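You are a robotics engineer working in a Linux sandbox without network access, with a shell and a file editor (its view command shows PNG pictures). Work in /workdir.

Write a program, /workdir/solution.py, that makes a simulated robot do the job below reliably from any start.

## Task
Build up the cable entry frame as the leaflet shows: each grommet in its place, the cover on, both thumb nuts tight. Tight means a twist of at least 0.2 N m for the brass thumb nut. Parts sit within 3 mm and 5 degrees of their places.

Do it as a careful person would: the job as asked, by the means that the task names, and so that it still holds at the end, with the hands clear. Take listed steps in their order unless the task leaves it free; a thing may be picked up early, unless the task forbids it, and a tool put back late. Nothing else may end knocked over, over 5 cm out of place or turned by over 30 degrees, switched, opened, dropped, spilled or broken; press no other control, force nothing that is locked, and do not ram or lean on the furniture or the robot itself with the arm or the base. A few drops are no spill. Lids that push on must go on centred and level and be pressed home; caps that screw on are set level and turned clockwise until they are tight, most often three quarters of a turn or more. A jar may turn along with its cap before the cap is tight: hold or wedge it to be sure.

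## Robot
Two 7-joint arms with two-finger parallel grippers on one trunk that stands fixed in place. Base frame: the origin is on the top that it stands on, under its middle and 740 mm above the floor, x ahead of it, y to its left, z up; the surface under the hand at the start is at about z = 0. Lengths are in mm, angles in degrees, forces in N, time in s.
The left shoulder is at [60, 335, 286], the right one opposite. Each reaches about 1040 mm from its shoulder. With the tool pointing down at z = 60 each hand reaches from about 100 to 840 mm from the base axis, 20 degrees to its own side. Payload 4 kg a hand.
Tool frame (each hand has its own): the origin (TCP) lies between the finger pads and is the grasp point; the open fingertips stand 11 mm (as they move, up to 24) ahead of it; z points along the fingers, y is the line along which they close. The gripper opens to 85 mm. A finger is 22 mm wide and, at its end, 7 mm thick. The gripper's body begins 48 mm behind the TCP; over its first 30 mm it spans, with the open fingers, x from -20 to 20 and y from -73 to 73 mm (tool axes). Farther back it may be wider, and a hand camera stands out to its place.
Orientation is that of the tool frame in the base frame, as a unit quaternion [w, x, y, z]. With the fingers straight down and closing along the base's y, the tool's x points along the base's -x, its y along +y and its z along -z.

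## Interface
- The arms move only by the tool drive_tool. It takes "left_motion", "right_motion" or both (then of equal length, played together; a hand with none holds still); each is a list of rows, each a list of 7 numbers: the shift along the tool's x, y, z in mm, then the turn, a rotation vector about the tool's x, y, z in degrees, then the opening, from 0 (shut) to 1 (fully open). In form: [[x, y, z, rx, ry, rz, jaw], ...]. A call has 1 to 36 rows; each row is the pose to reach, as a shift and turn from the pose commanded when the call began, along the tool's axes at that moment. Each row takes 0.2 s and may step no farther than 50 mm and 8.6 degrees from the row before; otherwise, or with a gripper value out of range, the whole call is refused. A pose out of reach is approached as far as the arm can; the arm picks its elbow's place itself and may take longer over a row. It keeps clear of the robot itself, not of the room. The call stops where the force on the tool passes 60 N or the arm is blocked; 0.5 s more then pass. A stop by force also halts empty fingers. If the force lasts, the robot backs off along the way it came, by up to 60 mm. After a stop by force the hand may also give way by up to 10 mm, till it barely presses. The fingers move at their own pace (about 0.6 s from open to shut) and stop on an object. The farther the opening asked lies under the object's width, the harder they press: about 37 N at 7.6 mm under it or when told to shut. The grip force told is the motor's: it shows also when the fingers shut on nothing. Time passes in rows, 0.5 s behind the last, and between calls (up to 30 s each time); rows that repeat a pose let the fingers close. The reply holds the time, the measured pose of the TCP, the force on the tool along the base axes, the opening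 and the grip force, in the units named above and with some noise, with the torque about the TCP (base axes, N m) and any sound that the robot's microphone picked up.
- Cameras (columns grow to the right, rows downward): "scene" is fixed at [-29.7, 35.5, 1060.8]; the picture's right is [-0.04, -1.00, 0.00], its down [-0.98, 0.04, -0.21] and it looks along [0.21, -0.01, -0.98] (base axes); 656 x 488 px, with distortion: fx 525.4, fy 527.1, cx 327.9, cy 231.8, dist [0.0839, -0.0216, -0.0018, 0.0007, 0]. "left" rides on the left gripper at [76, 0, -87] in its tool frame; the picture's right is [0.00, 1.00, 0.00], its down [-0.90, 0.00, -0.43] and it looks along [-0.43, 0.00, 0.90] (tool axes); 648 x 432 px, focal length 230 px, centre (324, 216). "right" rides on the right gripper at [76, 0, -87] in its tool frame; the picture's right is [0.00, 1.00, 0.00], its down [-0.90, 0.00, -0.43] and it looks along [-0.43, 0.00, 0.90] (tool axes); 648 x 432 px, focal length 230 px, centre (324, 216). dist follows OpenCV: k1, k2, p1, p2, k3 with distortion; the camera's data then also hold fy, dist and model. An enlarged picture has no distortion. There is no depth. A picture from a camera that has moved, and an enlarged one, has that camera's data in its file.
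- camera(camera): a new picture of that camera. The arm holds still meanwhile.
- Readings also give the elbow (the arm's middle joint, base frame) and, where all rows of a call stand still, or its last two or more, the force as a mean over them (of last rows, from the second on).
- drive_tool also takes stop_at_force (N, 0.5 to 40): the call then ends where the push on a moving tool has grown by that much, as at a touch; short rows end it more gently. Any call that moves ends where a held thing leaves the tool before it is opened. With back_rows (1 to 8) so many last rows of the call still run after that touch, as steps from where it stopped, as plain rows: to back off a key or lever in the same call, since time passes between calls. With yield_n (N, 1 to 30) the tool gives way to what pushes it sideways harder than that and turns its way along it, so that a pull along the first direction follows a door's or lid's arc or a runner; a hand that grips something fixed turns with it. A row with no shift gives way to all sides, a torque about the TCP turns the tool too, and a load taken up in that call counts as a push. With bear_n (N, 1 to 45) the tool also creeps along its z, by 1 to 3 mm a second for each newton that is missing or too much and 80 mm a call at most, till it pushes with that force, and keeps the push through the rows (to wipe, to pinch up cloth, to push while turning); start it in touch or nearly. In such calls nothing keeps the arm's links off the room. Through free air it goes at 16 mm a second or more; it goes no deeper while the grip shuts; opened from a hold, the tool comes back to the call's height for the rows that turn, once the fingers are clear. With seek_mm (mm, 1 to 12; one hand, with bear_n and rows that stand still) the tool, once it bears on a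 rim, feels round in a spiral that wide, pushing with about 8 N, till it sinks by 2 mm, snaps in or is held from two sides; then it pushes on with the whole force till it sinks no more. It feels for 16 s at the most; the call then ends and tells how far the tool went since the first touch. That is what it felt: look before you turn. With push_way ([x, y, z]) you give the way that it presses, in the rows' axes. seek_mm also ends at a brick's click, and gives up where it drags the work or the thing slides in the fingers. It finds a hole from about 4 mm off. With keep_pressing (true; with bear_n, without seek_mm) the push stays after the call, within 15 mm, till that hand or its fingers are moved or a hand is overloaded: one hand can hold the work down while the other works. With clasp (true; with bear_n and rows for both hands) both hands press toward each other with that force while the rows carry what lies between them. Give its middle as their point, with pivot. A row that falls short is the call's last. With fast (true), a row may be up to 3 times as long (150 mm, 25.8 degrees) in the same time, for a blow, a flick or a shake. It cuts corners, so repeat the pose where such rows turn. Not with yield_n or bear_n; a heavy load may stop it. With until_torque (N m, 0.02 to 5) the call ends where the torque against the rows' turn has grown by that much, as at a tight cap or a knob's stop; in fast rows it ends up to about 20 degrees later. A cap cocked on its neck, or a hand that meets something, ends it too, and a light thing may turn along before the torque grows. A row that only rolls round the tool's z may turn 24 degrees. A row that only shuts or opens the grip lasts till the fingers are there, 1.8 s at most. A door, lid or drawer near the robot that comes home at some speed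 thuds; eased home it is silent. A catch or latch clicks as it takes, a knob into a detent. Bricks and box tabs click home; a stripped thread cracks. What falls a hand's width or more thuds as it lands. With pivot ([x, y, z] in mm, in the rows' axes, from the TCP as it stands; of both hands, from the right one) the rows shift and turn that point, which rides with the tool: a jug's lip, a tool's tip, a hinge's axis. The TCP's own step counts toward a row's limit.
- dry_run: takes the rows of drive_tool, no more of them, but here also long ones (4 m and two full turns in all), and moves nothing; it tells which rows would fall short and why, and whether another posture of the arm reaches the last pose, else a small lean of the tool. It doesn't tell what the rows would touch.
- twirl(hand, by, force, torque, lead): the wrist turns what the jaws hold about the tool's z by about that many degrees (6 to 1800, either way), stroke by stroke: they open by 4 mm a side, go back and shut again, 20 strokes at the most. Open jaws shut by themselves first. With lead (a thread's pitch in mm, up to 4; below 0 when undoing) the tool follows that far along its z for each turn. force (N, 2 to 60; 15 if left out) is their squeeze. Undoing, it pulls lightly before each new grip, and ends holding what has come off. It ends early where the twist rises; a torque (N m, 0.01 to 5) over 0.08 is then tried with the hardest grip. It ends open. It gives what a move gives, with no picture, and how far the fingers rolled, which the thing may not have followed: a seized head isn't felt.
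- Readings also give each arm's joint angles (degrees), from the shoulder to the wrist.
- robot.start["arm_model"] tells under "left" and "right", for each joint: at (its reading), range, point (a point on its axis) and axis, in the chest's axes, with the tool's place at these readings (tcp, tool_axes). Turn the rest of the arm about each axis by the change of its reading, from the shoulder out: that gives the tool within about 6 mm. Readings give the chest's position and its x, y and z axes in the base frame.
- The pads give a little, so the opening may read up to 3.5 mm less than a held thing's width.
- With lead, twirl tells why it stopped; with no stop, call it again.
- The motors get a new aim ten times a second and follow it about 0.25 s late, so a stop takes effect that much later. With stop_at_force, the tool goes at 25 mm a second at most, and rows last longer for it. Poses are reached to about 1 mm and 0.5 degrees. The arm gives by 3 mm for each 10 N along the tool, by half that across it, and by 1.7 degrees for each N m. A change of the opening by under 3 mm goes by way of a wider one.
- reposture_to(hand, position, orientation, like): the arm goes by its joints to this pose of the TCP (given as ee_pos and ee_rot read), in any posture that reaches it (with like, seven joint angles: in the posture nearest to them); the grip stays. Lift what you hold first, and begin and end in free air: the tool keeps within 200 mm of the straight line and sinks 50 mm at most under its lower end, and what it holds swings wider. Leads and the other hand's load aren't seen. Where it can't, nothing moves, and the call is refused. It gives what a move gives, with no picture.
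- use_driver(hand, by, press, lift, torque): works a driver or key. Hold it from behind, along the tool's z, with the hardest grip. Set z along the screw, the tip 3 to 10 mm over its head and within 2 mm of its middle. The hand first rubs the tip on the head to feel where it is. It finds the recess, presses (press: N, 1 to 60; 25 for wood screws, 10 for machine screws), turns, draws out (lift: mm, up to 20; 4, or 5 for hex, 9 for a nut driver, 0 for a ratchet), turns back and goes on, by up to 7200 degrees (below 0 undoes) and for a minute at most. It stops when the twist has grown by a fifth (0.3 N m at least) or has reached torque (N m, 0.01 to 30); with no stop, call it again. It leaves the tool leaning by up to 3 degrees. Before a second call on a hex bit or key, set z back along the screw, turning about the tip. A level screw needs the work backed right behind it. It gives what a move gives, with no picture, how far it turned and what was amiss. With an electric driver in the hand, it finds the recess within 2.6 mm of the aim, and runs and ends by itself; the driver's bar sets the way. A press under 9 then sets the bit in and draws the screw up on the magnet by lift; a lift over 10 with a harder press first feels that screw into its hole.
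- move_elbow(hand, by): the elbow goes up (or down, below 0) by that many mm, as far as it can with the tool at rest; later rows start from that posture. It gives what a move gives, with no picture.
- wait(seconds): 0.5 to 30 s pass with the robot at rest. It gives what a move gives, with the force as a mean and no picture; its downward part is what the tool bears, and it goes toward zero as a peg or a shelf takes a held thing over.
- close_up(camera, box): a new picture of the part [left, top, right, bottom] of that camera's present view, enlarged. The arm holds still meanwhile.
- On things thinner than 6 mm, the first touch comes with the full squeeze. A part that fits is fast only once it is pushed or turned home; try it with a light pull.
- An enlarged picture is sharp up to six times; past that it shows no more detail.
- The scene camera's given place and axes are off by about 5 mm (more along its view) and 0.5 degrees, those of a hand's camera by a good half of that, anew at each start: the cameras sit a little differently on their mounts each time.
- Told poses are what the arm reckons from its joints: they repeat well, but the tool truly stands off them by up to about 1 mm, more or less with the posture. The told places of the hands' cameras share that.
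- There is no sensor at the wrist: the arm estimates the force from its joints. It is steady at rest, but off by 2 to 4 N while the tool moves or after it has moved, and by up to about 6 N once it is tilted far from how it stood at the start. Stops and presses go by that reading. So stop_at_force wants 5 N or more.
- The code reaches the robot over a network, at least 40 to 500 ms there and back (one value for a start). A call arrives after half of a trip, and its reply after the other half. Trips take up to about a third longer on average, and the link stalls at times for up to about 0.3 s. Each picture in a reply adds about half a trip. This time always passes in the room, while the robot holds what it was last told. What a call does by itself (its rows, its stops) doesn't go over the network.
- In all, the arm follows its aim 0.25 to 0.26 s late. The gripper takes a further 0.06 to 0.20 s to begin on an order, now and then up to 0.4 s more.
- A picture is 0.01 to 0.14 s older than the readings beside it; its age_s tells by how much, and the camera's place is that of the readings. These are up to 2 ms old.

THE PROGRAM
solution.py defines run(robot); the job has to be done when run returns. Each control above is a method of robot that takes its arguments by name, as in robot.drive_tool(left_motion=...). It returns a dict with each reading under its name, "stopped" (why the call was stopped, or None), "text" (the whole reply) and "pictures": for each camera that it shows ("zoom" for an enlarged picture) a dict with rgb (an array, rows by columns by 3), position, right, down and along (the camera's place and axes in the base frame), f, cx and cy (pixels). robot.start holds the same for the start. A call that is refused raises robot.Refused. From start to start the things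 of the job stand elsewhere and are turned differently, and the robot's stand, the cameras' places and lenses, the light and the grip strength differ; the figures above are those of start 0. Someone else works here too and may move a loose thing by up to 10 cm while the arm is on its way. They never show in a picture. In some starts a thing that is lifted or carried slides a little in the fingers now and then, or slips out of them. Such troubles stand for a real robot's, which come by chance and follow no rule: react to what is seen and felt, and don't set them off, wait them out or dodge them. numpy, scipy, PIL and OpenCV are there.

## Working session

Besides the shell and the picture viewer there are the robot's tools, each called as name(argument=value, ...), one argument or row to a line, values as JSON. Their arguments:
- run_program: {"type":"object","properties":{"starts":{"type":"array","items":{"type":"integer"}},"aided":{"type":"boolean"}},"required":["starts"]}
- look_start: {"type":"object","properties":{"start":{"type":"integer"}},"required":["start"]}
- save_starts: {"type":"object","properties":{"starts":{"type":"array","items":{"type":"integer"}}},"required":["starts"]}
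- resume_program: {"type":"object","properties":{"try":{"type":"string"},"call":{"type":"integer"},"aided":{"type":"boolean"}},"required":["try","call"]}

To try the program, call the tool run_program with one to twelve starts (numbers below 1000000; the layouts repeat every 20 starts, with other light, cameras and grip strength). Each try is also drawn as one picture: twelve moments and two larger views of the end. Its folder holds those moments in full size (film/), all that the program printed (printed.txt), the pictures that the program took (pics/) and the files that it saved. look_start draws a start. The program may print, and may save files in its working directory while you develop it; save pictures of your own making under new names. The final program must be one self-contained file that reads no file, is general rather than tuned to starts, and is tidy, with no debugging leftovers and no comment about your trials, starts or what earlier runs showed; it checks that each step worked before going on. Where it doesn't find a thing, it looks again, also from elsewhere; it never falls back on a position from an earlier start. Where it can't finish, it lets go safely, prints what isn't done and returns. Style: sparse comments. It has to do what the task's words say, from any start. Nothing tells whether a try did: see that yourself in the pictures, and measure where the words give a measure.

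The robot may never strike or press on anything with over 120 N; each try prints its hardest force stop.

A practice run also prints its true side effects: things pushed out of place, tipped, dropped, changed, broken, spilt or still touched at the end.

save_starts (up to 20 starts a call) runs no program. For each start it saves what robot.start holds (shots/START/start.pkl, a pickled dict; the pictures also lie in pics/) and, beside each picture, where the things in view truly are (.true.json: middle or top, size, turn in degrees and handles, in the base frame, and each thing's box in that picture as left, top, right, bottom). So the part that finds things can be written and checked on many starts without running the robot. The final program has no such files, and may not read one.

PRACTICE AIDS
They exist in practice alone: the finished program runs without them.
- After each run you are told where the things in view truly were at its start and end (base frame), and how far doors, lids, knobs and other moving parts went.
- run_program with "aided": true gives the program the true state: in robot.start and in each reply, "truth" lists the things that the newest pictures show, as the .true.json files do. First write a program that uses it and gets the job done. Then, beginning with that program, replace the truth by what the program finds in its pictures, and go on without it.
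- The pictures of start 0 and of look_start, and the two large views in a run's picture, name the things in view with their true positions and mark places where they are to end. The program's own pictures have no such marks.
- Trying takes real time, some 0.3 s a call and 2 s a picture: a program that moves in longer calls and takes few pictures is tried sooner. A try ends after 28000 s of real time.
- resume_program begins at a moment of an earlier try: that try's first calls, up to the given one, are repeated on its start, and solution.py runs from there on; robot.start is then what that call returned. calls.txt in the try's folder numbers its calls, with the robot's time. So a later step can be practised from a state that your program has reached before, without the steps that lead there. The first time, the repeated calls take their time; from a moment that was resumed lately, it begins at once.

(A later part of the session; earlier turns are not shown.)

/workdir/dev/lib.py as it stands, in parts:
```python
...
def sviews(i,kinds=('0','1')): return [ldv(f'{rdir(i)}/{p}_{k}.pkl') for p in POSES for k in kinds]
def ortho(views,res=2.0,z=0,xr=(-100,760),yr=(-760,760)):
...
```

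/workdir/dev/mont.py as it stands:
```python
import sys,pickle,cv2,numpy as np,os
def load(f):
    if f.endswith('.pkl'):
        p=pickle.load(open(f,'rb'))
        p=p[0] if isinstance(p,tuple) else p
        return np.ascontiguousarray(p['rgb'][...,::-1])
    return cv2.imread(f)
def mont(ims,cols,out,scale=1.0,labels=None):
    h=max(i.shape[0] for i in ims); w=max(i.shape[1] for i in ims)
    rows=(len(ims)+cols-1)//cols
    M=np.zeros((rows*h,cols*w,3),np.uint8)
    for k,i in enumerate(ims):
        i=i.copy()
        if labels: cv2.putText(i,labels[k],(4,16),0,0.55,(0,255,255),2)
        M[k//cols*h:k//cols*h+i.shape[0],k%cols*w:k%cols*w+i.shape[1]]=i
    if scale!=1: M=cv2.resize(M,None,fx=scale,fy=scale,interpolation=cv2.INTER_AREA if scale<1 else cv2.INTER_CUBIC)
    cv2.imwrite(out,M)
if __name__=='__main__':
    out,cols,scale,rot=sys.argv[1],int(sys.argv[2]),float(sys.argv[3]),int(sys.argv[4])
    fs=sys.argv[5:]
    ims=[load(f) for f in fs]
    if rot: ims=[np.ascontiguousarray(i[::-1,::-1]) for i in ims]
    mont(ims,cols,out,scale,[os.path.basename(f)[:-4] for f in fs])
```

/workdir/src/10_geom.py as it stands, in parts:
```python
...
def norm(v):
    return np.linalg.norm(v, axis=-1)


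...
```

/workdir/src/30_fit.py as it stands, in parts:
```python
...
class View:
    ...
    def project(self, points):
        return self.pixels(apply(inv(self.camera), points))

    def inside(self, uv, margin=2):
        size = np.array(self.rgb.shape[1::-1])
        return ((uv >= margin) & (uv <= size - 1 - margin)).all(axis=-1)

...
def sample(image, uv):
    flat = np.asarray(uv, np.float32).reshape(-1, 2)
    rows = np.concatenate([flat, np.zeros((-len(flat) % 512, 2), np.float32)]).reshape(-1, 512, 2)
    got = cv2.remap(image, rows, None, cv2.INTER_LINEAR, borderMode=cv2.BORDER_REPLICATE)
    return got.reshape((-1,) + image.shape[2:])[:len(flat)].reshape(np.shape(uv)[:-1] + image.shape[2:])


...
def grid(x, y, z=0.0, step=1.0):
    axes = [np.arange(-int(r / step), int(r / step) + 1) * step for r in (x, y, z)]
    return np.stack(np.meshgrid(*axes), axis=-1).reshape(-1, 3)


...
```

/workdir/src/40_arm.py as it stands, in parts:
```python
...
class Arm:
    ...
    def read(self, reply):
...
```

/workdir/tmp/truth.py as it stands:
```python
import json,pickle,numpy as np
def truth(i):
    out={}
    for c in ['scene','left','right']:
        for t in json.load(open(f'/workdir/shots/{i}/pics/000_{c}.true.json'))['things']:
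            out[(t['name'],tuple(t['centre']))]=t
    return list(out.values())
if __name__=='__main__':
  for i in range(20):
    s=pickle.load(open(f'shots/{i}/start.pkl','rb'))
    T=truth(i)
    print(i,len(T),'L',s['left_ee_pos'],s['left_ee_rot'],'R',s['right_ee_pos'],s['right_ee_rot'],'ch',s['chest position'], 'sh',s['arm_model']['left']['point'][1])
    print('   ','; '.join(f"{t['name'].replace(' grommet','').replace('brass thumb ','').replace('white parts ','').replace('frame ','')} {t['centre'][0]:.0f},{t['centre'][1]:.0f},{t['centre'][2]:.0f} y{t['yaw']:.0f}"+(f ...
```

```bash
cd /workdir && cat src/40_arm.py dev/dbg.py dev/exp.py dev/lib.py
```

```text
# ---------------------------------------------------------------- arms

DOWN = pose(turn=(0, 180, 0))
MOUNT = pose((76.3, 0, -86.8), (0, -25.47, 0)) @ at(yaw=90)


class Trouble(Exception):
    pass


def hand_pose(position, yaw, pitch=0.0):
    """Fingers down; with a pitch above 0 they lean so that the camera rises."""
    return at(*position, yaw) @ pose(turn=(0, pitch, 0)) @ DOWN


def heading(T):
    """A tool pose as a turn about the vertical and the lean that is left."""
    upright = T @ DOWN
    yaw = np.degrees(np.arctan2(upright[1, 0] - upright[0, 1], upright[0, 0] + upright[1, 1]))
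    return yaw, turn_of(at(yaw=-yaw) @ upright)


class Arm:
    def __init__(self, robot, name):
        self.robot, self.name = robot, name
        self.side = 1 if name == "left" else -1
        joint = robot.start["arm_model"][name]["point"]
        self.shoulder = np.add(robot.start["chest position"], [*joint[0][:2], joint[1][2]])
        self.mount = MOUNT
        self.read(robot.start)
        self.aim = self.tool
        self.jaw = self.opening

    def read(self, reply):
        w, *xyz = reply[self.name + "_ee_rot"]
        self.tool = pose(reply[self.name + "_ee_pos"], Rotation.from_quat([*xyz, w]).as_rotvec(degrees=True))
        self.opening = reply[self.name + "_opening"]
        self.force = np.array(reply[self.name + "_force"])
        self.torque = np.array(reply[self.name + "_torque"])
        self.wrist = reply[self.name + "_joint angles"][6]
        self.reply = reply
        self.stopped = reply["stopped"]

    def easy_yaw(self, position):
        """The yaw at which the wrist stands in the middle of its range."""
        x, y = np.subtract(position[:2], self.shoulder[:2])
        return np.degrees(np.arctan2(y, x)) + self.side * 168

    def wind(self, T):
        return wrap(heading(T)[0] - self.easy_yaw(T[:3, 3]))

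    def path(self, goals, step=45.0):
        """Poses from the present aim through the goals, turning the way that the wrist allows."""
        poses, here = [], self.aim
        yaw = heading(here)[0]
        middle = self.easy_yaw(here[:3, 3]) - self.side * self.wrist
        yaw = middle + wrap(yaw - middle)
        for goal in goals:
            near = yaw + wrap(heading(goal)[0] - yaw)
            far = self.easy_yaw(goal[:3, 3]) + self.wind(goal)
            end = near if abs(near - yaw) < 15 else far
            a, b = np.r_[here[:3, 3], yaw, heading(here)[1]], np.r_[goal[:3, 3], end, heading(goal)[1]]
            n = int(max(1, np.ceil(norm((b - a)[:3]) / step), np.ceil(norm((b - a)[3:]) / 7.5)))
            poses += [at(*v[:4]) @ pose(turn=v[4:]) @ DOWN for v in np.linspace(a, b, n + 1)[1:]]
            here, yaw = goal, end
        return poses

    def rows(self, poses, jaw):
        rows, before = [], np.zeros(3)
        for T in poses:
            step = inv(self.aim) @ T
            turn = turn_of(step)
            turn = min((turn + k * 360 * unit(turn) for k in (0, -1)), key=lambda t: norm(t - before))
            rows.append([float(v) for v in (*step[:3, 3], *turn, np.clip(jaw / 85, 0, 1))])
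            before = turn
        return rows

    def after(self, reply, goal):
        self.read(reply)
        off = inv(goal) @ self.tool
        there = not self.stopped and norm(off[:3, 3]) < 2.5 and norm(turn_of(off)) < 1.2
        self.aim = goal @ pose(0.4 * off[:3, 3], 0.4 * turn_of(off)) if there else self.tool
        return there

    def go(self, *goals, jaw=None, step=45.0, hold=0, **options):
        """Moves through the goals; tells whether the last one was reached."""
        self.jaw = self.jaw if jaw is None else jaw
        poses = self.path(goals or [self.aim], step)
        poses += poses[-1:] * hold
        for part in np.array_split(np.array(poses), -(-len(poses) // 22)):
            reply = self.robot.drive_tool(**{self.name + "_motion": self.rows(part, self.jaw)}, **options)
            if not self.after(reply, part[-1]):
                return False
        return True

    def settle(self, goal, within=0.35, **options):
        """Moves to a pose and takes out what the joints' friction leaves of the error."""
        there = self.go(goal, hold=1, **options)
        for _ in range(4):
            off = inv(goal) @ self.tool
            if not there or (norm(off[:2, 3]) < within and norm(turn_of(off)) < within):
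                break
            self.aim = self.tool
            there = self.go(goal, hold=1, **options)
        return there

    def look(self, points=None, margin=10.0, most=6.0):
        """A picture, enlarged on these points if any are given."""
        if points is None:
            picture = self.robot.camera(camera=self.name)["pictures"][self.name]
        else:
            whole = self.robot.start["pictures"][self.name]
            size = np.array(whole["rgb"].shape[1::-1])
            local = apply(inv(self.tool @ self.mount), points)
            uv = [whole["cx"], whole["cy"]] + whole["f"] * local[:, :2] / np.maximum(local[:, 2:], 20)
            edge = margin * whole["f"] / max(20, local[:, 2].min())
            low, high = np.maximum(uv.min(axis=0) - edge, 0), np.minimum(uv.max(axis=0) + edge, size)
            span = np.ceil(np.clip(((high - low) / size).max(), 1 / most, 1) * 216) / 216 * size
            corner = np.round(np.clip((low + high - span) / 2, 0, size - span))
            window = [int(round(v)) for v in (*corner, *(corner + span))]
            picture = self.robot.close_up(camera=self.name, box=window)["pictures"]["zoom"]
        axes = Rotation.from_matrix(np.c_[picture["right"], picture["down"], picture["along"]]).as_matrix()
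        tool = self.tool.copy()
        tool[:3, :3] = axes @ MOUNT[:3, :3].T
        return View(picture, tool, self.mount, self.opening)

import pickle as _pk
def keep(view, name):
    _pk.dump(dict(rgb=view.rgb, f=view.f, cx=view.centre[0]+.5, cy=view.centre[1]+.5, tool=view.tool, mount=view.mount, opening=view.opening), open(f'{name}.pkl', 'wb'))
    return view
np.set_printoptions(precision=2, suppress=True, linewidth=200)
def st(a, tag='', goal=None):
    r = a.reply
    print(tag, 't', r['time_s'], 'p', a.tool[:3, 3], '' if goal is None else 'err %s' % (a.tool[:3, 3]-goal[:3, 3]), 'yaw %.1f' % heading(a.tool)[0], heading(a.tool)[1][:2], 'F', a.force, 'T', a.torque, 'o', a.opening, 'g', r[a.name+'_grasp_force'], 'q7', a.wrist, a.stopped or '', r.get('sound', ''))
def corners(shape, T):
    return apply(T, shape.corners)
def run(robot):
    arms = Arm(robot, 'left'), Arm(robot, 'right')
    leaf = [t for t in robot.start['truth']['things'] if t['name'] == 'leaflet'][0] if isinstance(robot.start['truth'], dict) else [t for t in robot.start['truth'] if t['name'] == 'leaflet'][0]
    L = at(*leaf['centre'][:2], 0, leaf['yaw'])
    def strip(a, y, name):
        keep(a.look(), name+'_all')
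        for k, (x0, x1) in enumerate(((0, 330), (310, 640))):
            keep(a.look(np.array([(x, a.side*(y+d), 0) for x in (x0, x1) for d in (-170, 170)]), 0), f'{name}_{k}')
        if abs(a.side*y - leaf['centre'][1] - 30) < 190:
            keep(a.look(apply(L, [(x, d, z) for x in (-110, 55) for d, z in ((-97, 0), (-30, 125))]), 5), name+'_leaf')
    for a in arms:
        ok = a.go(hand_pose((300, a.side*450, 330), a.side*90), hold=1)
        if not ok: st(a, 'outer')
    for a in arms:
        vs = []
        for j in (34, 85):
            a.go(jaw=j, hold=3)
            vs.append(keep(a.look(corners(pads_shape(a.opening), a.tool), 3), f'{a.name}_pads{j}'))
        a.mount, s = find_mount(vs[::-1]); print('mount %.2f' % s, a.mount[:3, 3])
        strip(a, 450, a.name+'_out')
        ok = a.go(hand_pose((300, a.side*150, 330), a.side*90), hold=1)
        if not ok: st(a, 'inner')
        strip(a, 150, a.name+'_in')
        if a.side > 0: a.go(hand_pose((300, a.side*450, 330), a.side*90))
import glob,pickle,os,json
for _f in sorted(glob.glob('/workdir/src/*.py')):
    exec(compile(open(_f).read(),_f,'exec'))
np.set_printoptions(precision=2,suppress=True,linewidth=200)
import sys; sys.path.insert(0,'/workdir/dev')
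from mont import mont
M0=np.eye(4); M0[:3,:3]=np.c_[[0,1,0],[-0.9028,0,-0.43],[-0.43,0,0.9028]]; M0[:3,:3]=Rotation.from_matrix(M0[:3,:3]).as_matrix(); M0[:3,3]=[76.3,0,-86.8]
def oldview(f,h,mount=None):
    p,s=pickle.load(open(f,'rb'))
    C=Rotation.from_matrix(np.c_[p['right'],p['down'],p['along']]).as_matrix()
    T=np.eye(4); T[:3,:3]=C@M0[:3,:3].T; T[:3,3]=s[h+'_ee_pos']
    v=View(p,T,M0 if mount is None else mount,s[h+'_opening']); v.name=os.path.basename(f)[:-4]
    return v
def draw(view,items,scale=1,rot=True,col=(0,255,0)):
    im=np.ascontiguousarray(view.rgb[...,::-1])
    im=cv2.resize(im,None,fx=scale,fy=scale,interpolation=cv2.INTER_CUBIC)
    for shape,local,screens in items:
        i,uv,n,size,sc=outline(view,shape,local,screens)
        for u in uv: cv2.circle(im,tuple(np.round(((u+.5)*scale-.5)*16).astype(int).tolist()),14,col,-1,cv2.LINE_AA,4)
    return np.ascontiguousarray(im[::-1,::-1]) if rot else im
def fitdims(terms,x0,spread,reaches):
    """like fit but shapes may change with x"""
    x0=np.array(x0,float);x=x0.copy();spread=np.array(spread,float)
    for reach in reaches:
        found=[]
        for view,shape,local,screens in terms(x):
            i,uv,n,size,scale=outline(view,shape,local,screens)
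            if len(i)==0: found.append((shape.index[i],shape.share[i],uv,n,size,size,size+1)); continue
            off,st=nearest_edges(view,uv,n,max(2,reach*np.median(scale)))
            found.append((shape.index[i],shape.share[i],uv+off[:,None]*n,n,size,np.clip((st-.012)/.03,0,1),scale))
        size,trust,scale=(np.concatenate([f[k] for f in found]) for k in(4,5,6))
        def misfit(y):
            o=[]
            for (view,shape,local,_),f in zip(terms(y),found):
                e=shape.edges[f[0]];p=e[:,0]+(e[:,1]-e[:,0])*f[1][:,None]
                o.append(((view.pixels(apply(local,p))-f[2])*f[3]).sum(1))
            return np.concatenate(o)/scale
        err=misfit(x);J=np.stack([(misfit(x+.01*e)-err)/.01 for e in np.eye(len(x))],1)
        width=np.maximum(.35*reach,.6/scale);step=np.zeros(len(x))
        for _ in range(6):
            w=size*trust/(1+((err+J@step)/width)**2)**2/(3*width)**2
            H=J.T@(J*w[:,None])+np.diag(spread**-2)
            step=-np.linalg.solve(H,J.T@(w*err)+(x-x0)/spread**2)
        x=x+step
        sup=(size*np.minimum(1,3*trust)*(np.abs(err+J@step)<np.maximum(.3,1/scale))).sum()/size.sum()
    return x,sup,np.sqrt(np.diag(np.linalg.inv(H)))
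def ldv(f,mount=None):
    p=pickle.load(open(f,'rb'))
    v=View(p,p['tool'],p['mount'] if mount is None else mount,p['opening']); v.name=os.path.basename(f)[:-4]
    return v
sys.path.insert(0,'/workdir/tmp')
from truth import truth
def rdir(i): return f'/workdir/runs/{"010" if i<10 else "011"}_start{i}'
POSES=('left_out','left_in','right_in','right_out')
def sviews(i,kinds=('0','1')): return [ldv(f'{rdir(i)}/{p}_{k}.pkl') for p in POSES for k in kinds]
def ortho(views,res=2.0,z=0,xr=(-100,760),yr=(-760,760)):
    X,Y=np.meshgrid(np.arange(xr[1],xr[0],-res),np.arange(yr[1],yr[0],-res),indexing='ij')
    P=np.stack([X,Y,np.full_like(X,z)],-1)
    out=np.zeros(P.shape,np.uint8);best=np.full(X.shape,1e9)
    for v in views:
        uv=v.project(P);ok=v.inside(uv,0)
        d=norm(P-v.on_level(np.array([324,216.]),z))+(2000 if v.f<240 else 0)
        if v.f<240: ok&=uv[...,1]<255
        ok&=d<best
        out[ok]=sample(v.rgb,uv)[ok];best[ok]=d[ok]
    return np.ascontiguousarray(out[...,::-1])
```

```bash
cd /workdir && cat tmp/d1.py tmp/d2.py tmp/d3.py tmp/d4.py tmp/l1.py tmp/truth.py dev/exp2.py; ls runs; cat runs/010_start0/printed.txt | head -20
```

```text
exec(open('dev/lib.py').read())
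import time
CORNER, SPAN = np.array([-60.0, -740.0]), (840, 1480)

def from_above(view, image, z, step=1.0):
    back = inv(view.camera)[:3]
    lens = np.array([[view.f, 0, view.centre[0]], [0, view.f, view.centre[1]], [0, 0, 1]])
    plane = np.array([[step, 0, CORNER[0]], [0, step, CORNER[1]], [0, 0, z], [0, 0, 1]])
    return cv2.warpPerspective(image, lens @ back @ plane, tuple(int(s / step) for s in SPAN), flags=cv2.INTER_LINEAR | cv2.WARP_INVERSE_MAP)

def edges_of(tone):
    dx, dy = (cv2.Sobel(tone, cv2.CV_32F, *d, scale=0.125) for d in ((1, 0), (0, 1)))
    return (dx * dx - dy * dy).sum(axis=2), 2 * (dx * dy).sum(axis=2)

def edge_field(views, z):
    total, count = 0, 0
    for view in views:
        seen = cv2.erode(from_above(view, np.ones(view.rgb.shape[:2], np.float32), z), np.ones((5, 5))) > 0.99
        c, s = edges_of(from_above(view, view.tone, z))
        power = np.hypot(c, s) + 1e-12
        size = np.sqrt(power)
        floor = 1.5 * np.median(size[seen]) if seen.any() else 0
        gain = seen * np.maximum(size - floor, 0) / (size + floor + 0.02) / power
        total, count = total + np.dstack([c * gain, s * gain]), count + seen
    field = (total / np.maximum(count, 1)[..., None]).astype(np.float32)
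    return cv2.GaussianBlur(field, (0, 0), 1.3)[::2, ::2]

def rect(l, w):
    c = np.array([(-l, -w), (l, -w), (l, w), (-l, w)]) / 2
    return [(a, b, 1) for a, b in zip(c, np.roll(c, -1, 0))]
def ring(r):
    c = r * np.array([(np.cos(a), np.sin(a)) for a in np.arange(16) * np.pi / 8])
    return [(a, b, 1) for a, b in zip(c, np.roll(c, -1, 0))]

def match(field, lines, yaws, count, apart):
    best, which = np.full(field.shape[:2], -9, np.float32), np.zeros(field.shape[:2])
    for yaw in yaws:
        R = at(yaw=yaw)[:2, :2]
        r = int(max(norm(np.array(l[:2])).max() for l in lines) / 2) + 2
        k = np.zeros((2 * r + 1, 2 * r + 1, 2), np.float32); tot = 0
        for a, b, w in lines:
            a, b = R @ a, R @ b
            n = int(norm(b - a) * 2)
            p = np.round(np.linspace(a, b, n) / 2).astype(int) + r
            t = 2 * np.arctan2(*(b - a)[::-1])
            np.add.at(k, (p[:, 1], p[:, 0]), -w * np.array([np.cos(t), np.sin(t)])); tot += n * (w > 0)
        s = sum(cv2.filter2D(np.ascontiguousarray(field[..., c]), -1, k[..., c] / tot, borderType=cv2.BORDER_CONSTANT) for c in (0, 1))
        which[s > best] = yaw
        best = np.maximum(best, s)
    peaks = np.argwhere(best == ndimage.maximum_filter(best, int(apart)))
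    peaks = peaks[np.argsort(-best[tuple(peaks.T)])[:count]]
    return [(float(best[tuple(p)]), *(CORNER + 2 * p[::-1]), which[tuple(p)]) for p in peaks]

if __name__ == '__main__':
  for i in range(int(sys.argv[1]), int(sys.argv[2])):
    vs = sviews(i); T = truth(i); t0 = time.time()
    f = edge_field(vs, 9)
    def rep(name, c, key):
        out = []
        for s, x, y, yaw in c:
            m = [t for t in T if key in t['name'] and np.hypot(t['centre'][0] - x - (96.5*np.cos(np.radians(yaw+90)) if key=='leaflet' else 0), t['centre'][1] - y- (96.5*np.sin(np.radians(yaw+90)) if key=='leaflet' else 0)) < 12]
            out.append(f"{s:.2f}" + ('*' if m else f"({x:.0f},{y:.0f},{yaw:.0f})"))
        print(i, name, ' '.join(out))
    rep('tray', match(f, rect(168, 138), np.arange(0, 180, 3), 3, 30), 'tray')
    rep('cover', match(f, rect(170, 21), np.arange(0, 180, 3), 4, 15), 'cover')
    rep('frame', match(f, rect(228, 68), np.arange(0, 180, 3), 3, 20), 'xx')
    rep('leaf', match(edge_field(vs, 3), [(np.array([-210, 0]), np.array([210, 0]), 1), (np.array([-270, 0]), np.array([-214, 0]), -2), (np.array([270, 0]), np.array([214, 0]), -2)], np.arange(-130, -50, 1), 3, 20), 'leaflet')
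    print('   %.1f s' % (time.time() - t0))
exec(open('dev/lib.py').read())
import time
FR={0:(310,90),1:(310,-110),2:(310,90),3:(310,-10),4:(310,90),5:(310,-60),6:(260,40),7:(260,-10),8:(310,40),9:(260,40),10:(260,90),11:(310,190),12:(260,40),13:(310,90),14:(260,-110),15:(310,40),16:(210,-10),17:(310,-110),18:(310,-60),19:(310,-60)}
def tp(i,name):
    t=[t for t in truth(i) if name in t['name']][0]; return at(*t['centre'],t['yaw'])
def screens_of(i):
    return [Thing(LEAFLET,at(z=-133)@tp(i,'leaflet')),Thing(FRAME,at(*FR[i],0,-90)),Thing(TRUNK,pose())]+[Thing(ARM_BASE,at(*p)) for p in((60,330),(60,-330))]
if __name__=='__main__':
  for i in range(int(sys.argv[1]), int(sys.argv[2])):
    vs = sviews(i); T = [t for t in truth(i) if 'grommet' in t['name'] or 'nut' in t['name']]; t0 = time.time()
    best = {k: (0,0) for k in range(len(T))}; false = []
    for v in vs:
        c = spots(v)
        if not c: continue
        ok = v.free(np.array([p for _,p in c]), screens_of(i)+[Thing(COVER,tp(i,'cover')@at(z=3))])
        for (s, p),o in zip(c,ok):
            if not o or p[0]>FR[i][0]+400 or p[0]<10: continue
            m = [(k,np.hypot(*(t['centre'][:2] - p[:2]))) for k, t in enumerate(T) if np.hypot(*(t['centre'][:2] - p[:2])) < 14]
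            if m: best[m[0][0]] = max(best[m[0][0]], (s,m[0][1]))
            else: false.append(s)
    w = sorted(best, key=lambda k: best[k])[:3]
    print(i, ' '.join(f"{T[k]['name'][:5]} {best[k][0]:.2f}" for k in w),'maxoff %.1f'%max(b[1] for b in best.values()), '| false>', [int((np.array(false) > t).sum()) for t in (.08,.1,.12, .15, .2)], '%.1f' % (time.time() - t0))
exec(open('tmp/d2.py').read().split("\nif __name__")[0])
out=[]
for i in range(int(sys.argv[1]), int(sys.argv[2])):
    vs = sviews(i); T = [t for t in truth(i) if 'grommet' in t['name'] or 'nut' in t['name']]; t0 = time.time()
    sc=screens_of(i); trays=[Thing(TRAY,at(*t['centre'][:2],0,t['yaw'])) for t in truth(i) if 'tray' in t['name']]
    for v in vs:
        c = spots(v)
        if not c: continue
        ok = v.free(np.array(c), sc+[Thing(COVER,tp(i,'cover')@at(z=3))])
        for p,o in zip(c,ok):
            if not o or p[0]>FR[i][0]+400 or p[0]<10: continue
            floor=4*any(t.shape.distance(apply(inv(t.pose),[[*p[:2],2]]))[0]<0 for t in trays)
            s,th=recognise(v,(GROMMET,NUT),p,floor,sc)
            if th is None: continue
            m = [t for t in T if np.hypot(*(t['centre'][:2] - p[:2])) < 14]
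            out.append(dict(i=i,v=v.name,p=p,s=s,shape='g' if th.shape is GROMMET else 'n',pose=th.pose,tone=top_tone(v,th),t=m[0] if m else None))
    print(i,time.time()-t0)
pickle.dump(out,open(f'tmp/rec{sys.argv[1]}.pk','wb'))
exec(open('dev/lib.py').read())
R=pickle.load(open('tmp/rec0.pk','rb'))+pickle.load(open('tmp/rec10.pk','rb'))
from collections import defaultdict
D=defaultdict(list)
for r in R:
    t=r['t']
    if t is None: D['false'].append(r['s']); continue
    D[t['name']].append(r['s'])
    good=(r['shape']=='n')==('nut' in t['name']) and r['pose'][2,2]>0.9 and (r['shape']=='n' or abs(wrap(yaw_of(r['pose'])-t['yaw'],180))<12)
    e=r['pose'][:3,3]-t['centre']
    D['e'].append(norm(e))
    if not good or norm(e)>5.5: print(r['i'],r['v'],t['name'],t['centre'],t['yaw'],t['tilt'],'->',r['shape'],'%.2f'%r['s'],e,r['pose'][2,:3],'%.0f'%yaw_of(r['pose']))
for k in D: print(k,len(D[k]),np.percentile(D[k],[0,2,10,50,90,98,100]))
exec(open('dev/lib.py').read())
def leaf(i):
    t=[t for t in truth(i) if t['name']=='leaflet'][0]
    return at(*t['centre'][:2],0,t['yaw'])
def rect(v,L,th,y0,res=0.6):
    S=L@pose((0,y0,0),(th,0,0))
    X,Y=np.meshgrid(np.arange(-225,225,res),np.arange(320,-15,-res))
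    P=apply(S,np.stack([X,Y,0*X],-1));uv=v.project(P)
    return sample(v.rgb,uv)*v.inside(uv,0)[...,None]
if __name__=='__main__':
  ims=[]
  for i in (0,2,6,12):
    L=leaf(i)
    vs=[v for v in sviews(i,('1',)) if '_in' in v.name]
    r=[rect(v,L,62,-96.5).astype(float) for v in vs]
    n=sum((x.sum(-1,keepdims=True)>0) for x in r)
    ims.append((sum(r)/np.maximum(n,1)).astype(np.uint8)[...,::-1].copy())
  mont(ims,2,'tmp/a.png')
import json,pickle,numpy as np
def truth(i):
    out={}
    for c in ['scene','left','right']:
        for t in json.load(open(f'/workdir/shots/{i}/pics/000_{c}.true.json'))['things']:
            out[(t['name'],tuple(t['centre']))]=t
    return list(out.values())
if __name__=='__main__':
  for i in range(20):
    s=pickle.load(open(f'shots/{i}/start.pkl','rb'))
    T=truth(i)
    print(i,len(T),'L',s['left_ee_pos'],s['left_ee_rot'],'R',s['right_ee_pos'],s['right_ee_rot'],'ch',s['chest position'], 'sh',s['arm_model']['left']['point'][1])
    print('   ','; '.join(f"{t['name'].replace(' grommet','').replace('brass thumb ','').replace('white parts ','').replace('frame ','')} {t['centre'][0]:.0f},{t['centre'][1]:.0f},{t['centre'][2]:.0f} y{t['yaw']:.0f}"+(f" T{t['tilt']}" if t['tilt'] else '') for t in T))
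import numpy as np
def run(robot):
    print(list(robot.start))
    def show(tag, r):
        print(tag, r['time_s'], r['left_ee_pos'], r['left_force'], r['left_torque'], r['left_opening'], r['left_grasp_force'], r['left_joint angles'][6], r['stopped'], {k: r[k] for k in r if not k.startswith(('left_', 'right_', 'chest', 'text', 'pictures', 'truth', 'time', 'stopped'))})
        return r
    def roll(by, jaw, dz=0, step=23, pre=0, post=0, **o):
        n = int(np.ceil(abs(by)/step))
        rows = [[0,0,0,0,0,0,jaw/85]]*pre + [[0,0,dz*k/n,0,0,by*k/n,jaw/85] for k in range(1, n+1)]
        return robot.drive_tool(left_motion=rows+rows[-1:]*post, **o)
    r = show('ease', robot.drive_tool(left_motion=[[0,0,-2.5,0,0,0,16/85]]*2))
    r = show('back', roll(-200, 16))
    r = show('fwd', roll(300, 16, 300/360))
    for k in range(4):
        show('open', roll(-300, 34, pre=3))
        show('fwd', roll(300, 21, 300/360, pre=4, until_torque=0.25))
    show('open', roll(-150, 34, pre=3))
    for k in range(3):
        r = show('twirl', robot.twirl(hand='left', by=900, force=15, torque=0.35, lead=1.0))
        if r['stopped']: break
    print(r['text'][-400:])
    r = show('twirl', robot.twirl(hand='left', by=90, force=15, torque=0.35, lead=1.0))
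    r = show('twirl', robot.twirl(hand='left', by=90, force=15, torque=0.6, lead=1.0))
    r = show('twirl', robot.twirl(hand='left', by=90, force=15, torque=1.5, lead=1.0))
002_start0
003_start0
004_start0
005_start0
006_start0
007_start0
008_start0
009_start0
010_start0
010_start1
010_start2
010_start3
010_start4
010_start5
010_start6
010_start7
010_start8
010_start9
011_start10
011_start11
011_start12
011_start13
011_start14
011_start15
011_start16
011_start17
011_start18
011_start19
mount 0.88 [ 72.5   -1.87 -86.6 ]
mount 0.87 [ 74.16  -0.35 -81.1 ]
```

View /workdir/start0/pics/000_scene.png

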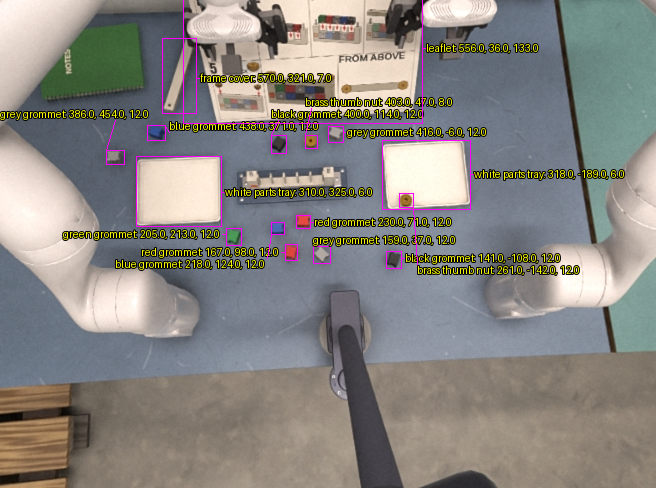

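```bash
cd /workdir && python tmp/truth.py | cut -c1-700
```

```text
0 16 L [436.6, 144.3, 305.3] [0.0, 0.0, 1.0, 0.0] R [434.8, -149.2, 318.5] [0.0, 0.0, 1.0, 0.0] ch [0.2, 0.1, 285.9] sh [60.2, 335.4, 0.0]
    grey 416,-6,12 y-115; blue 438,371,12 y-111; black 400,114,12 y-34; grey 159,37,12 y43; red 230,71,12 y86; green 205,213,12 y-19; red 167,98,12 y165; grey 386,454,12 y87; blue 218,124,12 y89; black 141,-108,12 y157; cover 570,321,7 y163; nut 403,47,8 y91; nut 261,-142,12 y-108 T6; leaflet 556,36,133 y-89; tray 318,-189,6 y-90; tray 310,325,6 y-90
1 16 L [458.3, 38.6, 399.2] [0.0, 0.0, 1.0, 0.0] R [364.2, -281.0, 333.3] [0.001, 0.0, 1.0, 0.0] ch [-0.1, 0.1, 285.7] sh [62.9, 334.5, 0.0]
    grey 406,-194,12 y138; blue 146,15,12 y-73; black 158,93,12 y115; grey 197,235,12 y-134; red 404,-257,12 y112; green 332,129,16 y129; red 212,41,12 y-156; grey 463,249,12 y40; blue 218,-132,12 y28; black 160,-175,12 y-152; cover 544,65,7 y139; nut 388,-107,8 y-173; nut 170,-280,8 y-52; leaflet 572,-276,133 y-86; tray 310,-345,6 y-90; tray 325,144,6 y-92
2 16 L [399.2, 495.5, 344.7] [0.0, 0.0, 1.0, 0.0] R [373.6, 43.0, 325.6] [-0.001, 0.0, 1.0, 0.001] ch [-0.1, 0.1, 285.7] sh [61.4, 335.2, 0.0]
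    grey 147,50,12 y-45; blue 499,257,12 y90; black 529,356,12 y-37; grey 437,451,12 y125; red 247,-277,12 y-48; green 119,227,12 y-170; red 190,206,12 y-106; grey 427,266,12 y2; blue 230,97,12 y99; black 228,-10,12 y-121; cover 414,130,7 y-99; nut 158,-35,8 y157; nut 189,-94,8 y177; leaflet 583,-14,133 y-87; tray 310,-145,6 y-90; tray 310,325,6 y-90
3 16 L [436.6, 144.6, 350.4] [0.0, 0.0, 1.0, 0.001] R [432.5, -154.8, 353.4] [0.0, -0.001, 1.0, 0.0] ch [-0.1, 0.2, 285.9] sh [60.0, 335.4, 0.0]
    grey 208,-126,12 y4; blue 173,-49,12 y-125; black 437,-19,12 y69; grey 230,335,16 y-150; red 421,103,12 y15; green 248,270,16 y-128; red 340,137,12 y-161; grey 184,115,12 y111; blue 238,-40,12 y-3; black 418,36,12 y95; cover 431,341,7 y-97; nut 425,-209,8 y-150; nut 357,-415,8 y-81; leaflet 572,-69,133 y-92; tray 310,-245,6 y-90; tray 280,273,6 y-89
4 16 L [332.7, 175.4, 378.9] [0.0, 0.0, 1.0, 0.0] R [354.8, -125.1, 381.3] [0.0, 0.0, 1.0, 0.0] ch [0.1, 0.1, 285.7] sh [62.3, 334.8, 0.0]
    grey 152,86,12 y71; blue 157,448,12 y-1; black 444,451,12 y-67; grey 207,395,12 y36; red 226,59,12 y-127; green 232,193,12 y-168; red 184,-32,12 y-14; grey 412,67,12 y-64; blue 430,-195,12 y-173; black 138,-261,12 y170; cover 491,368,7 y179; nut 309,-182,12 y-9; nut 415,-84,8 y-142; leaflet 564,100,133 y-86; tray 310,-145,6 y-90; tray 310,325,6 y-90
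5 16 L [453.6, 74.6, 350.5] [0.0, -0.001, 1.0, 0.0] R [355.2, -291.3, 382.6] [-0.001, -0.001, 1.0, -0.001] ch [0.0, -0.1, 285.9] sh [61.8, 335.1, 0.0]
    grey 191,-7,12 y-88; blue 396,-32,12 y61; black 234,-15,12 y39; grey 388,36,12 y-126; red 381,-423,12 y-90; green 297,231,16 y103; red 123,201,12 y25; grey 486,185,12 y-45; blue 381,-144,12 y-47; black 176,-297,12 y107; cover 435,209,7 y-96; nut 431,-144,8 y-54; nut 225,-321,10 y-108 T20; leaflet 604,-85,133 y-85; tray 305,-290,6 y-89; tray 310,175,6 y-90
6 16 L [402.7, 220.6, 367.3] [0.0, 0.002, 1.0, 0.0] R [347.6, -143.3, 398.2] [0.0, 0.0, 1.0, 0.0] ch [-0.1, 0.0, 285.8] sh [59.9, 335.4, 0.0]
    grey 390,-52,12 y-35; blue 113,165,12 y23; black 184,44,12 y106; grey 375,115,12 y-145; red 147,-168,16 y82; green 171,171,12 y38; red 355,50,12 y17; grey 222,234,16 y41; blue 232,-358,12 y26; black 312,-7,12 y79; cover 367,299,7 y-91; nut 393,-189,8 y-118; nut 325,-77,8 y-72; leaflet 546,-60,133 y-83; tray 260,275,6 y-90; tray 138,-153,6 y-114
7 16 L [425.4, 174.9, 323.1] [0.0, 0.0, 1.0, 0.0] R [419.6, -188.5, 343.9] [0.001, 0.0, 1.0, 0.001] ch [-0.1, -0.0, 285.9] sh [59.9, 335.4, 0.0]
    grey 322,-50,12 y87; blue 368,86,12 y9; black 187,379,12 y-59; grey 363,21,12 y64; red 368,-297,12 y-88; green 370,-76,12 y179; red 221,190,16 y-115; grey 65,139,12 y-7; blue 159,-47,12 y-27; black 171,42,12 y123; cover 397,251,7 y103; nut 304,32,9 y-166 T11; nut 138,-206,8 y9; leaflet 530,-100,133 y-95; tray 263,216,6 y-100; tray 260,-245,6 y-90
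8 16 L [348.3, 142.2, 397.4] [0.0, 0.0, 1.0, 0.0] R [442.0, -124.5, 312.0] [0.0, 0.0, 1.0, 0.0] ch [-0.0, -0.1, 285.7] sh [61.6, 335.1, 0.0]
    grey 361,-39,12 y150; blue 197,97,12 y29; black 435,126,12 y-166; grey 140,95,12 y-136; red 418,-19,12 y59; green 398,431,12 y-83; red 449,339,12 y63; grey 295,267,16 y-78; blue 394,46,12 y-140; black 387,-153,12 y-82; cover 508,251,7 y-167; nut 184,-314,8 y139; nut 244,-131,12 y-87; leaflet 593,-59,133 y-82; tray 248,-177,6 y-100; tray 327,270,6 y-91
9 16 L [325.5, 325.0, 391.3] [0.0, 0.0, 1.0, 0.0] R [376.2, -13.8, 357.6] [0.0, 0.001, 1.0, 0.0] ch [-0.0, -0.0, 285.6] sh [65.4, 329.9, 0.0]
    grey 361,83,12 y24; blue 360,200,12 y48; black 176,-51,12 y11; grey 81,154,12 y-86; red 392,-253,12 y8; green 142,73,12 y57; red 160,358,12 y-163; grey 116,440,12 y108; blue 109,-209,12 y-122; black 345,-6,12 y-175; cover 424,353,7 y-91; nut 313,-133,12 y90; nut 141,-110,8 y116; leaflet 531,11,133 y-85; tray 260,275,6 y-90; tray 260,-195,6 y-90
10 16 L [369.6, 273.6, 384.8] [0.0, -0.001, 1.0, -0.001] R [360.3, -107.8, 366.8] [0.0, -0.001, 1.0, -0.001] ch [-0.1, 0.2, 285.8] sh [65.0, 328.1, 0.0]
    grey 112,-168,12 y-161; blue 196,89,12 y16; black 436,306,12 y-86; grey 106,235,12 y-155; red 187,-267,12 y-133; green 335,111,12 y-176; red 130,133,12 y-48; grey 401,427,12 y-14; blue 390,-197,12 y-80; black 317,-59,16 y141; cover 375,303,7 y-89; nut 335,35,8 y153; nut 136,-67,8 y-152; leaflet 539,-4,133 y-96; tray 276,-125,6 y-88; tray 260,325,6 y-90
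11 16 L [490.3, 405.1, 338.6] [0.001, 0.001, 1.0, 0.001] R [375.5, -14.2, 347.3] [0.0, 0.0, 1.0, 0.0] ch [-0.0, -0.1, 285.6] sh [62.9, 334.5, 0.0]
    grey 221,-95,12 y-69; blue 200,386,12 y-131; black 116,245,12 y48; grey 381,136,12 y32; red 353,-72,16 y27; green 444,279,12 y-34; red 220,187,12 y52; grey 381,199,12 y-142; blue 177,265,12 y56; black 405,66,12 y95; cover 288,579,7 y-158; nut 426,157,8 y-91; nut 187,135,8 y47; leaflet 586,61,133 y-94; tray 350,-71,6 y-77; tray 310,425,6 y-90
12 16 L [389.6, 244.3, 297.4] [0.001, 0.002, 1.0, 0.0] R [352.6, -130.5, 378.6] [0.0, 0.0, 1.0, 0.0] ch [-0.0, 0.1, 285.8] sh [64.2, 326.7, 0.0]
    grey 351,32,12 y162; blue 143,-140,12 y-53; black 381,361,12 y59; grey 49,246,12 y-156; red 465,-273,12 y148; green 380,141,12 y-59; red 423,85,12 y-133; grey 172,-65,12 y-95; blue 363,97,12 y-89; black 374,-328,12 y163; cover 315,436,7 y-8; nut 168,8,8 y-153; nut 306,81,9 y-43 T10; tray 260,275,6 y-90; leaflet 561,-23,133 y-92; tray 260,-195,6 y-90
13 16 L [471.5, 271.2, 342.7] [0.0, 0.0, 1.0, 0.0] R [374.2, -37.4, 355.3] [0.0, 0.0, 1.0, 0.0] ch [-0.1, -0.0, 285.8] sh [57.2, 334.6, 0.0]
    grey 370,-117,16 y-1; blue 202,103,12 y63; black 385,261,12 y-110; grey 249,300,16 y-161; red 200,36,12 y-132; green 140,99,12 y-150; red 466,303,12 y-122; grey 398,147,12 y66; blue 253,153,12 y-40; black 161,-163,12 y104; cover 427,451,7 y117; nut 369,71,8 y-99; nut 440,-5,8 y147; leaflet 585,8,133 y-89; tray 324,-159,6 y-85; tray 215,349,6 y-92
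14 15 L [542.7, -19.7, 304.2] [0.0, 0.0, 1.0, 0.0] R [374.5, -567.5, 399.4] [-0.001, 0.001, 1.0, 0.001] ch [0.1, 0.0, 285.8] sh [62.8, 334.6, 0.0]
    grey 316,-367,16 y66; blue 371,234,12 y-84; black 154,-138,12 y-41; grey 152,-78,12 y169; red 111,-250,12 y115; green 277,300,12 y121; red 354,-189,12 y-7; grey 150,128,12 y59; blue 205,-98,12 y-118; black 297,-424,16 y103; cover 378,83,7 y82; nut 189,-303,10 y152 T20; nut 401,-446,8 y-162; leaflet 555,-179,133 y-88; notebook 555,310,7 y6
15 16 L [365.9, 87.0, 343.7] [0.0, 0.0, 1.0, 0.0] R [329.8, -181.5, 390.8] [0.0, 0.0, 1.0, 0.0] ch [-0.0, 0.1, 285.9] sh [62.2, 334.9, 0.0]
    grey 222,-363,12 y59; blue 194,417,12 y-64; black 395,149,12 y-46; grey 319,213,16 y-91; red 366,-173,16 y90; green 78,203,12 y-127; red 213,79,12 y-175; grey 206,171,12 y-173; blue 179,-33,12 y136; black 174,-90,12 y-127; cover 420,278,7 y-83; nut 419,63,8 y126; nut 417,-9,8 y141; leaflet 591,-84,133 y-86; tray 310,-195,6 y-90; tray 310,275,6 y-90
16 16 L [474.9, 426.6, 383.5] [-0.001, 0.001, 1.0, 0.0] R [369.1, -73.5, 324.1] [0.001, 0.0, 1.0, 0.0] ch [0.0, 0.1, 285.7] sh [62.5, 334.8, 0.0]
    grey 379,-20,12 y-114; blue 246,281,16 y147; black 273,6,12 y88; grey 225,375,12 y94; red 203,-395,12 y0; green 330,276,12 y-81; red 97,112,12 y-5; grey 191,285,16 y67; blue 329,-36,12 y176; black 115,31,12 y155; cover 378,150,7 y-89; nut 360,-209,8 y23; nut 325,-83,8 y-24; leaflet 517,-46,133 y-93; notebook 505,410,7 y6; tray 210,-245,6 y-90
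17 16 L [542.5, -29.9, 332.4] [0.0, 0.001, 1.0, 0.0] R [370.9, -460.0, 380.8] [0.0, 0.0, 1.0, 0.0] ch [-0.1, -0.0, 286.0] sh [62.9, 334.6, 0.0]
    grey 394,-43,12 y135; blue 193,-112,12 y85; black 358,201,16 y14; grey 415,44,12 y57; red 357,-512,12 y-143; green 83,103,12 y-142; red 379,-162,12 y-121; grey 174,122,12 y-78; blue 377,-238,12 y94; black 71,-166,12 y-146; cover 562,84,7 y-178; nut 261,-288,12 y35; nut 185,-450,8 y35; leaflet 566,-248,133 y-98; tray 310,-345,6 y-90; tray 319,163,6 y-92
18 16 L [453.5, 75.4, 384.8] [0.0, 0.001, 1.0, -0.001] R [494.9, -433.0, 316.2] [0.001, 0.0, 1.0, 0.0] ch [0.1, 0.2, 285.8] sh [62.2, 334.9, 0.0]
    grey 218,-129,12 y6; blue 387,-76,12 y-46; black 383,-140,12 y62; grey 88,82,12 y-171; red 304,-420,12 y46; green 212,263,12 y-20; red 577,107,12 y67; grey 303,246,16 y-4; blue 158,-185,12 y105; black 261,-332,12 y90; cover 493,181,7 y-17; nut 226,-41,8 y143; nut 341,-291,12 y-45; leaflet 549,-165,133 y-87; tray 338,-280,6 y-82; tray 297,194,6 y-91
19 15 L [456.2, -57.0, 399.4] [0.0, 0.001, 1.0, 0.001] R [403.7, -427.7, 297.0] [0.0, 0.0, 1.0, 0.0] ch [0.0, -0.1, 285.7] sh [63.8, 333.8, 0.0]
    grey 166,-358,12 y-95; blue 429,232,12 y25; black 259,219,16 y-15; grey 442,177,12 y-155; red 233,16,12 y-56; green 85,200,12 y179; red 207,-133,12 y-153; grey 406,97,12 y-37; blue 411,-224,12 y16; black 294,-435,12 y-135; cover 413,-72,7 y79; nut 140,-248,8 y1; nut 287,-406,8 y-91; tray 310,-294,6 y-90; leaflet 568,-134,133 y-94
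```

```bash
cd /workdir && cat > tmp/d5.py <<'E'
exec(open('dev/lib.py').read())
R=pickle.load(open('tmp/rec0.pk','rb'))+pickle.load(open('tmp/rec10.pk','rb'))
from collections import defaultdict
D=defaultdict(list); TB=[]
for i in range(20):
    for v in sviews(i):
        lin=v.rgb.astype(float)
        P=grid(300,550,step=10)+[330,80,0]
        uv=v.project(P); ok=v.inside(uv)
        tone=sample(v.tone,uv[ok])
        # mode
        d=norm(tone[:,None]-tone[None])<0.12
        tb=np.median(tone[d[d.sum(1).argmax()]],axis=0)
        TB.append((i,v.name,*(np.exp(tb)-25),d.sum(1).max()/len(tone)))
        for r in R:
            if r['i']==i and r['v']==v.name:
                k=r['t']['name'] if r['t'] else 'false'
                D[k].append(np.r_[r['tone']-tb, np.exp(r['tone'])-25])
for k in D:
    a=np.array(D[k]); m=a[:,:3].mean(1); c=a[:,:3]-m[:,None]
    print(k,len(a))
    for n,x in (('lum',m),('r-g',a[:,0]-a[:,1]),('g-b',a[:,1]-a[:,2])): print('   ',n,np.percentile(x,[0,2,10,50,90,98,100]))
a=np.array([t[2:] for t in TB]); print(np.percentile(a,[0,5,25,50,75,95,100],axis=0))
print([ (t[0],t[1],np.round(t[2:5])) for t in TB if t[4]<t[2]*1.05 or t[3]>t[4]])
E
python tmp/d5.py
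```

```text
grey grommet 82
    lum [-0.5  -0.33 -0.27  0.2   0.29  0.37  0.38]
    r-g [-0.04 -0.04 -0.03  0.1   0.12  0.12  0.13]
    g-b [-0.05 -0.05 -0.04  0.1   0.12  0.13  0.15]
false 728
    lum [-1.23 -0.97 -0.8  -0.2   0.08  0.49  0.67]
    r-g [-0.49 -0.3  -0.27  0.01  0.19  0.28  1.02]
    g-b [-0.38 -0.14 -0.02  0.11  0.51  0.54  0.89]
blue grommet 52
    lum [-0.82 -0.72 -0.59 -0.17 -0.09 -0.02 -0.  ]
    r-g [-0.37 -0.37 -0.34 -0.22 -0.2  -0.19 -0.19]
    g-b [-0.54 -0.53 -0.52 -0.36 -0.35 -0.31 -0.2 ]
green grommet 31
    lum [-0.77 -0.77 -0.31 -0.24 -0.15 -0.14 -0.14]
    r-g [-0.67 -0.66 -0.55 -0.51 -0.48 -0.43 -0.42]
    g-b [0.38 0.38 0.44 0.52 0.55 0.55 0.56]
red grommet 58
    lum [-0.77 -0.72 -0.43 -0.24 -0.15 -0.11 -0.09]
    r-g [0.73 0.79 0.87 0.99 1.04 1.05 1.1 ]
    g-b [0.01 0.01 0.14 0.16 0.18 0.18 0.2 ]
black grommet 66
    lum [-1.08 -1.05 -0.98 -0.55 -0.49 -0.45 -0.39]
    r-g [-0.03 -0.03 -0.02  0.11  0.12  0.13  0.14]
    g-b [-0.07 -0.06 -0.06  0.09  0.11  0.11  0.12]
brass thumb nut 66
    lum [-0.77 -0.74 -0.42 -0.03  0.41  0.56  0.57]
    r-g [0.03 0.07 0.13 0.29 0.35 0.35 0.36]
    g-b [0.16 0.18 0.24 0.89 0.95 0.96 0.97]
[[ 65.91  81.38  96.9    0.24]
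 [ 82.55  95.89 109.68   0.26]
 [107.11 122.25 141.95   0.32]
 [123.08 143.31 162.59   0.41]
 [149.87 164.72 186.29   0.48]
 [228.41 223.1  243.2    0.73]
 [254.57 254.57 254.52   0.81]]
[(1, 'right_out_0', array([251., 251., 245.], dtype=float32)), (1, 'right_out_1', array([228., 226., 219.], dtype=float32)), (2, 'left_in_1', array([166., 170., 170.], dtype=float32)), (3, 'right_in_1', array([194., 187., 177.], dtype=float32)), (4, 'left_in_1', array([228., 215., 200.], dtype=float32)), (6, 'left_in_1', array([210., 210., 214.], dtype=float32)), (7, 'right_in_1', array([223., 215., 201.], dtype=float32)), (8, 'left_in_1', array([188., 188., 191.], dtype=float32)), (9, 'left_in_1', array([230., 231., 227.], dtype=float32)), (14, 'right_out_0', array([255., 255., 255.], dtype=float32)), (14, 'right_out_1', array([254., 254., 254.], dtype=float32)), (16, 'left_in_1', array([234., 223., 209.], dtype=float32)), (16, 'right_in_1', array([213., 197., 184.], dtype=float32)), (17, 'right_out_1', array([202., 200., 192.], dtype=float32)), (18, 'right_in_1', array([229., 217., 200.], dtype=float32)), (19, 'right_in_1', array([245., 223., 210.], dtype=float32))]
```

```bash
cd /workdir && cat > tmp/d6.py <<'E'
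exec(open('dev/lib.py').read())
def bench_tone(view):
    tone = view.tone[8::16, 8::16].reshape(-1, 3)
    tone = tone[(tone[:, 2] - tone[:, 0] > 0.1) & (tone[:, 2] - tone[:, 1] > 0.02)]
    alike = norm(tone[:, None] - tone) < 0.12
    return np.median(tone[alike[alike.sum(axis=1).argmax()]], axis=0), alike.sum(1).max()
R=pickle.load(open('tmp/rec0.pk','rb'))+pickle.load(open('tmp/rec10.pk','rb'))
from collections import defaultdict
D=defaultdict(list); TB=[]
for i in range(20):
    for v in sviews(i):
        tb,n=bench_tone(v)
        TB.append((i,v.name,tb.mean(),tb[0]-tb[1],tb[1]-tb[2],n))
        for r in R:
            if r['i']==i and r['v']==v.name:
                k=r['t']['name'] if r['t'] else 'false'
                D[k].append(np.r_[r['tone']-tb, np.exp(r['tone'])-25])
for k in D:
    a=np.array(D[k]); m=a[:,:3].mean(1); c=a[:,:3]-m[:,None]
    print(k,len(a),np.median(a[:,:3],0))
    for n,x in (('lum',m),('r-g',a[:,0]-a[:,1]),('g-b',a[:,1]-a[:,2])): print('   ',n,np.percentile(x,[0,2,10,50,90,98,100]))
a=np.array([t[2:] for t in TB]); print(np.percentile(a,[0,2,5,25,50,75,95,100],axis=0))
mont([ortho(sviews(i),2.5) for i in (9,11,14,17)],2,'tmp/a.png')
E
python tmp/d6.py
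```

```text
grey grommet 82 [0.28 0.19 0.09]
    lum [-0.06  0.04  0.09  0.18  0.27  0.34  0.36]
    r-g [0.08 0.09 0.09 0.1  0.12 0.12 0.14]
    g-b [0.09 0.09 0.1  0.1  0.12 0.13 0.15]
false 728 [-0.18 -0.14 -0.31]
    lum [-1.25 -0.98 -0.78 -0.21  0.13  0.46  0.66]
    r-g [-0.49 -0.3  -0.26  0.02  0.19  0.28  1.03]
    g-b [-0.38 -0.09 -0.01  0.11  0.51  0.54  0.89]
blue grommet 52 [-0.44 -0.22  0.13]
    lum [-0.37 -0.32 -0.29 -0.18 -0.11 -0.07 -0.03]
    r-g [-0.25 -0.25 -0.24 -0.22 -0.2  -0.19 -0.18]
    g-b [-0.39 -0.39 -0.38 -0.36 -0.35 -0.31 -0.2 ]
green grommet 31 [-0.41  0.09 -0.43]
    lum [-0.35 -0.34 -0.32 -0.25 -0.18 -0.15 -0.15]
    r-g [-0.55 -0.55 -0.54 -0.51 -0.48 -0.43 -0.42]
    g-b [0.42 0.44 0.49 0.53 0.55 0.55 0.55]
red grommet 58 [ 0.47 -0.52 -0.69]
    lum [-0.5  -0.47 -0.35 -0.24 -0.17 -0.15 -0.11]
    r-g [0.73 0.81 0.92 1.   1.04 1.06 1.09]
    g-b [0.14 0.14 0.15 0.16 0.18 0.19 0.2 ]
black grommet 66 [-0.45 -0.56 -0.65]
    lum [-0.78 -0.74 -0.67 -0.55 -0.49 -0.41 -0.39]
    r-g [0.09 0.09 0.1  0.11 0.13 0.13 0.14]
    g-b [0.07 0.07 0.08 0.09 0.11 0.12 0.12]
brass thumb nut 66 [ 0.49  0.23 -0.72]
    lum [-0.79 -0.42 -0.3   0.03  0.4   0.54  0.56]
    r-g [0.05 0.08 0.14 0.31 0.35 0.35 0.36]
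    g-b [0.16 0.17 0.25 0.92 0.95 0.97 0.97]
[[  4.72  -0.21  -0.2    1.  ]
 [  4.75  -0.2   -0.19 153.18]
 [  4.8   -0.19  -0.18 182.85]
 [  4.99  -0.14  -0.15 287.5 ]
 [  5.09  -0.12  -0.12 390.  ]
 [  5.21  -0.09  -0.1  464.5 ]
 [  5.38  -0.06  -0.07 560.15]
 [  5.53  -0.03  -0.05 675.  ]]
```

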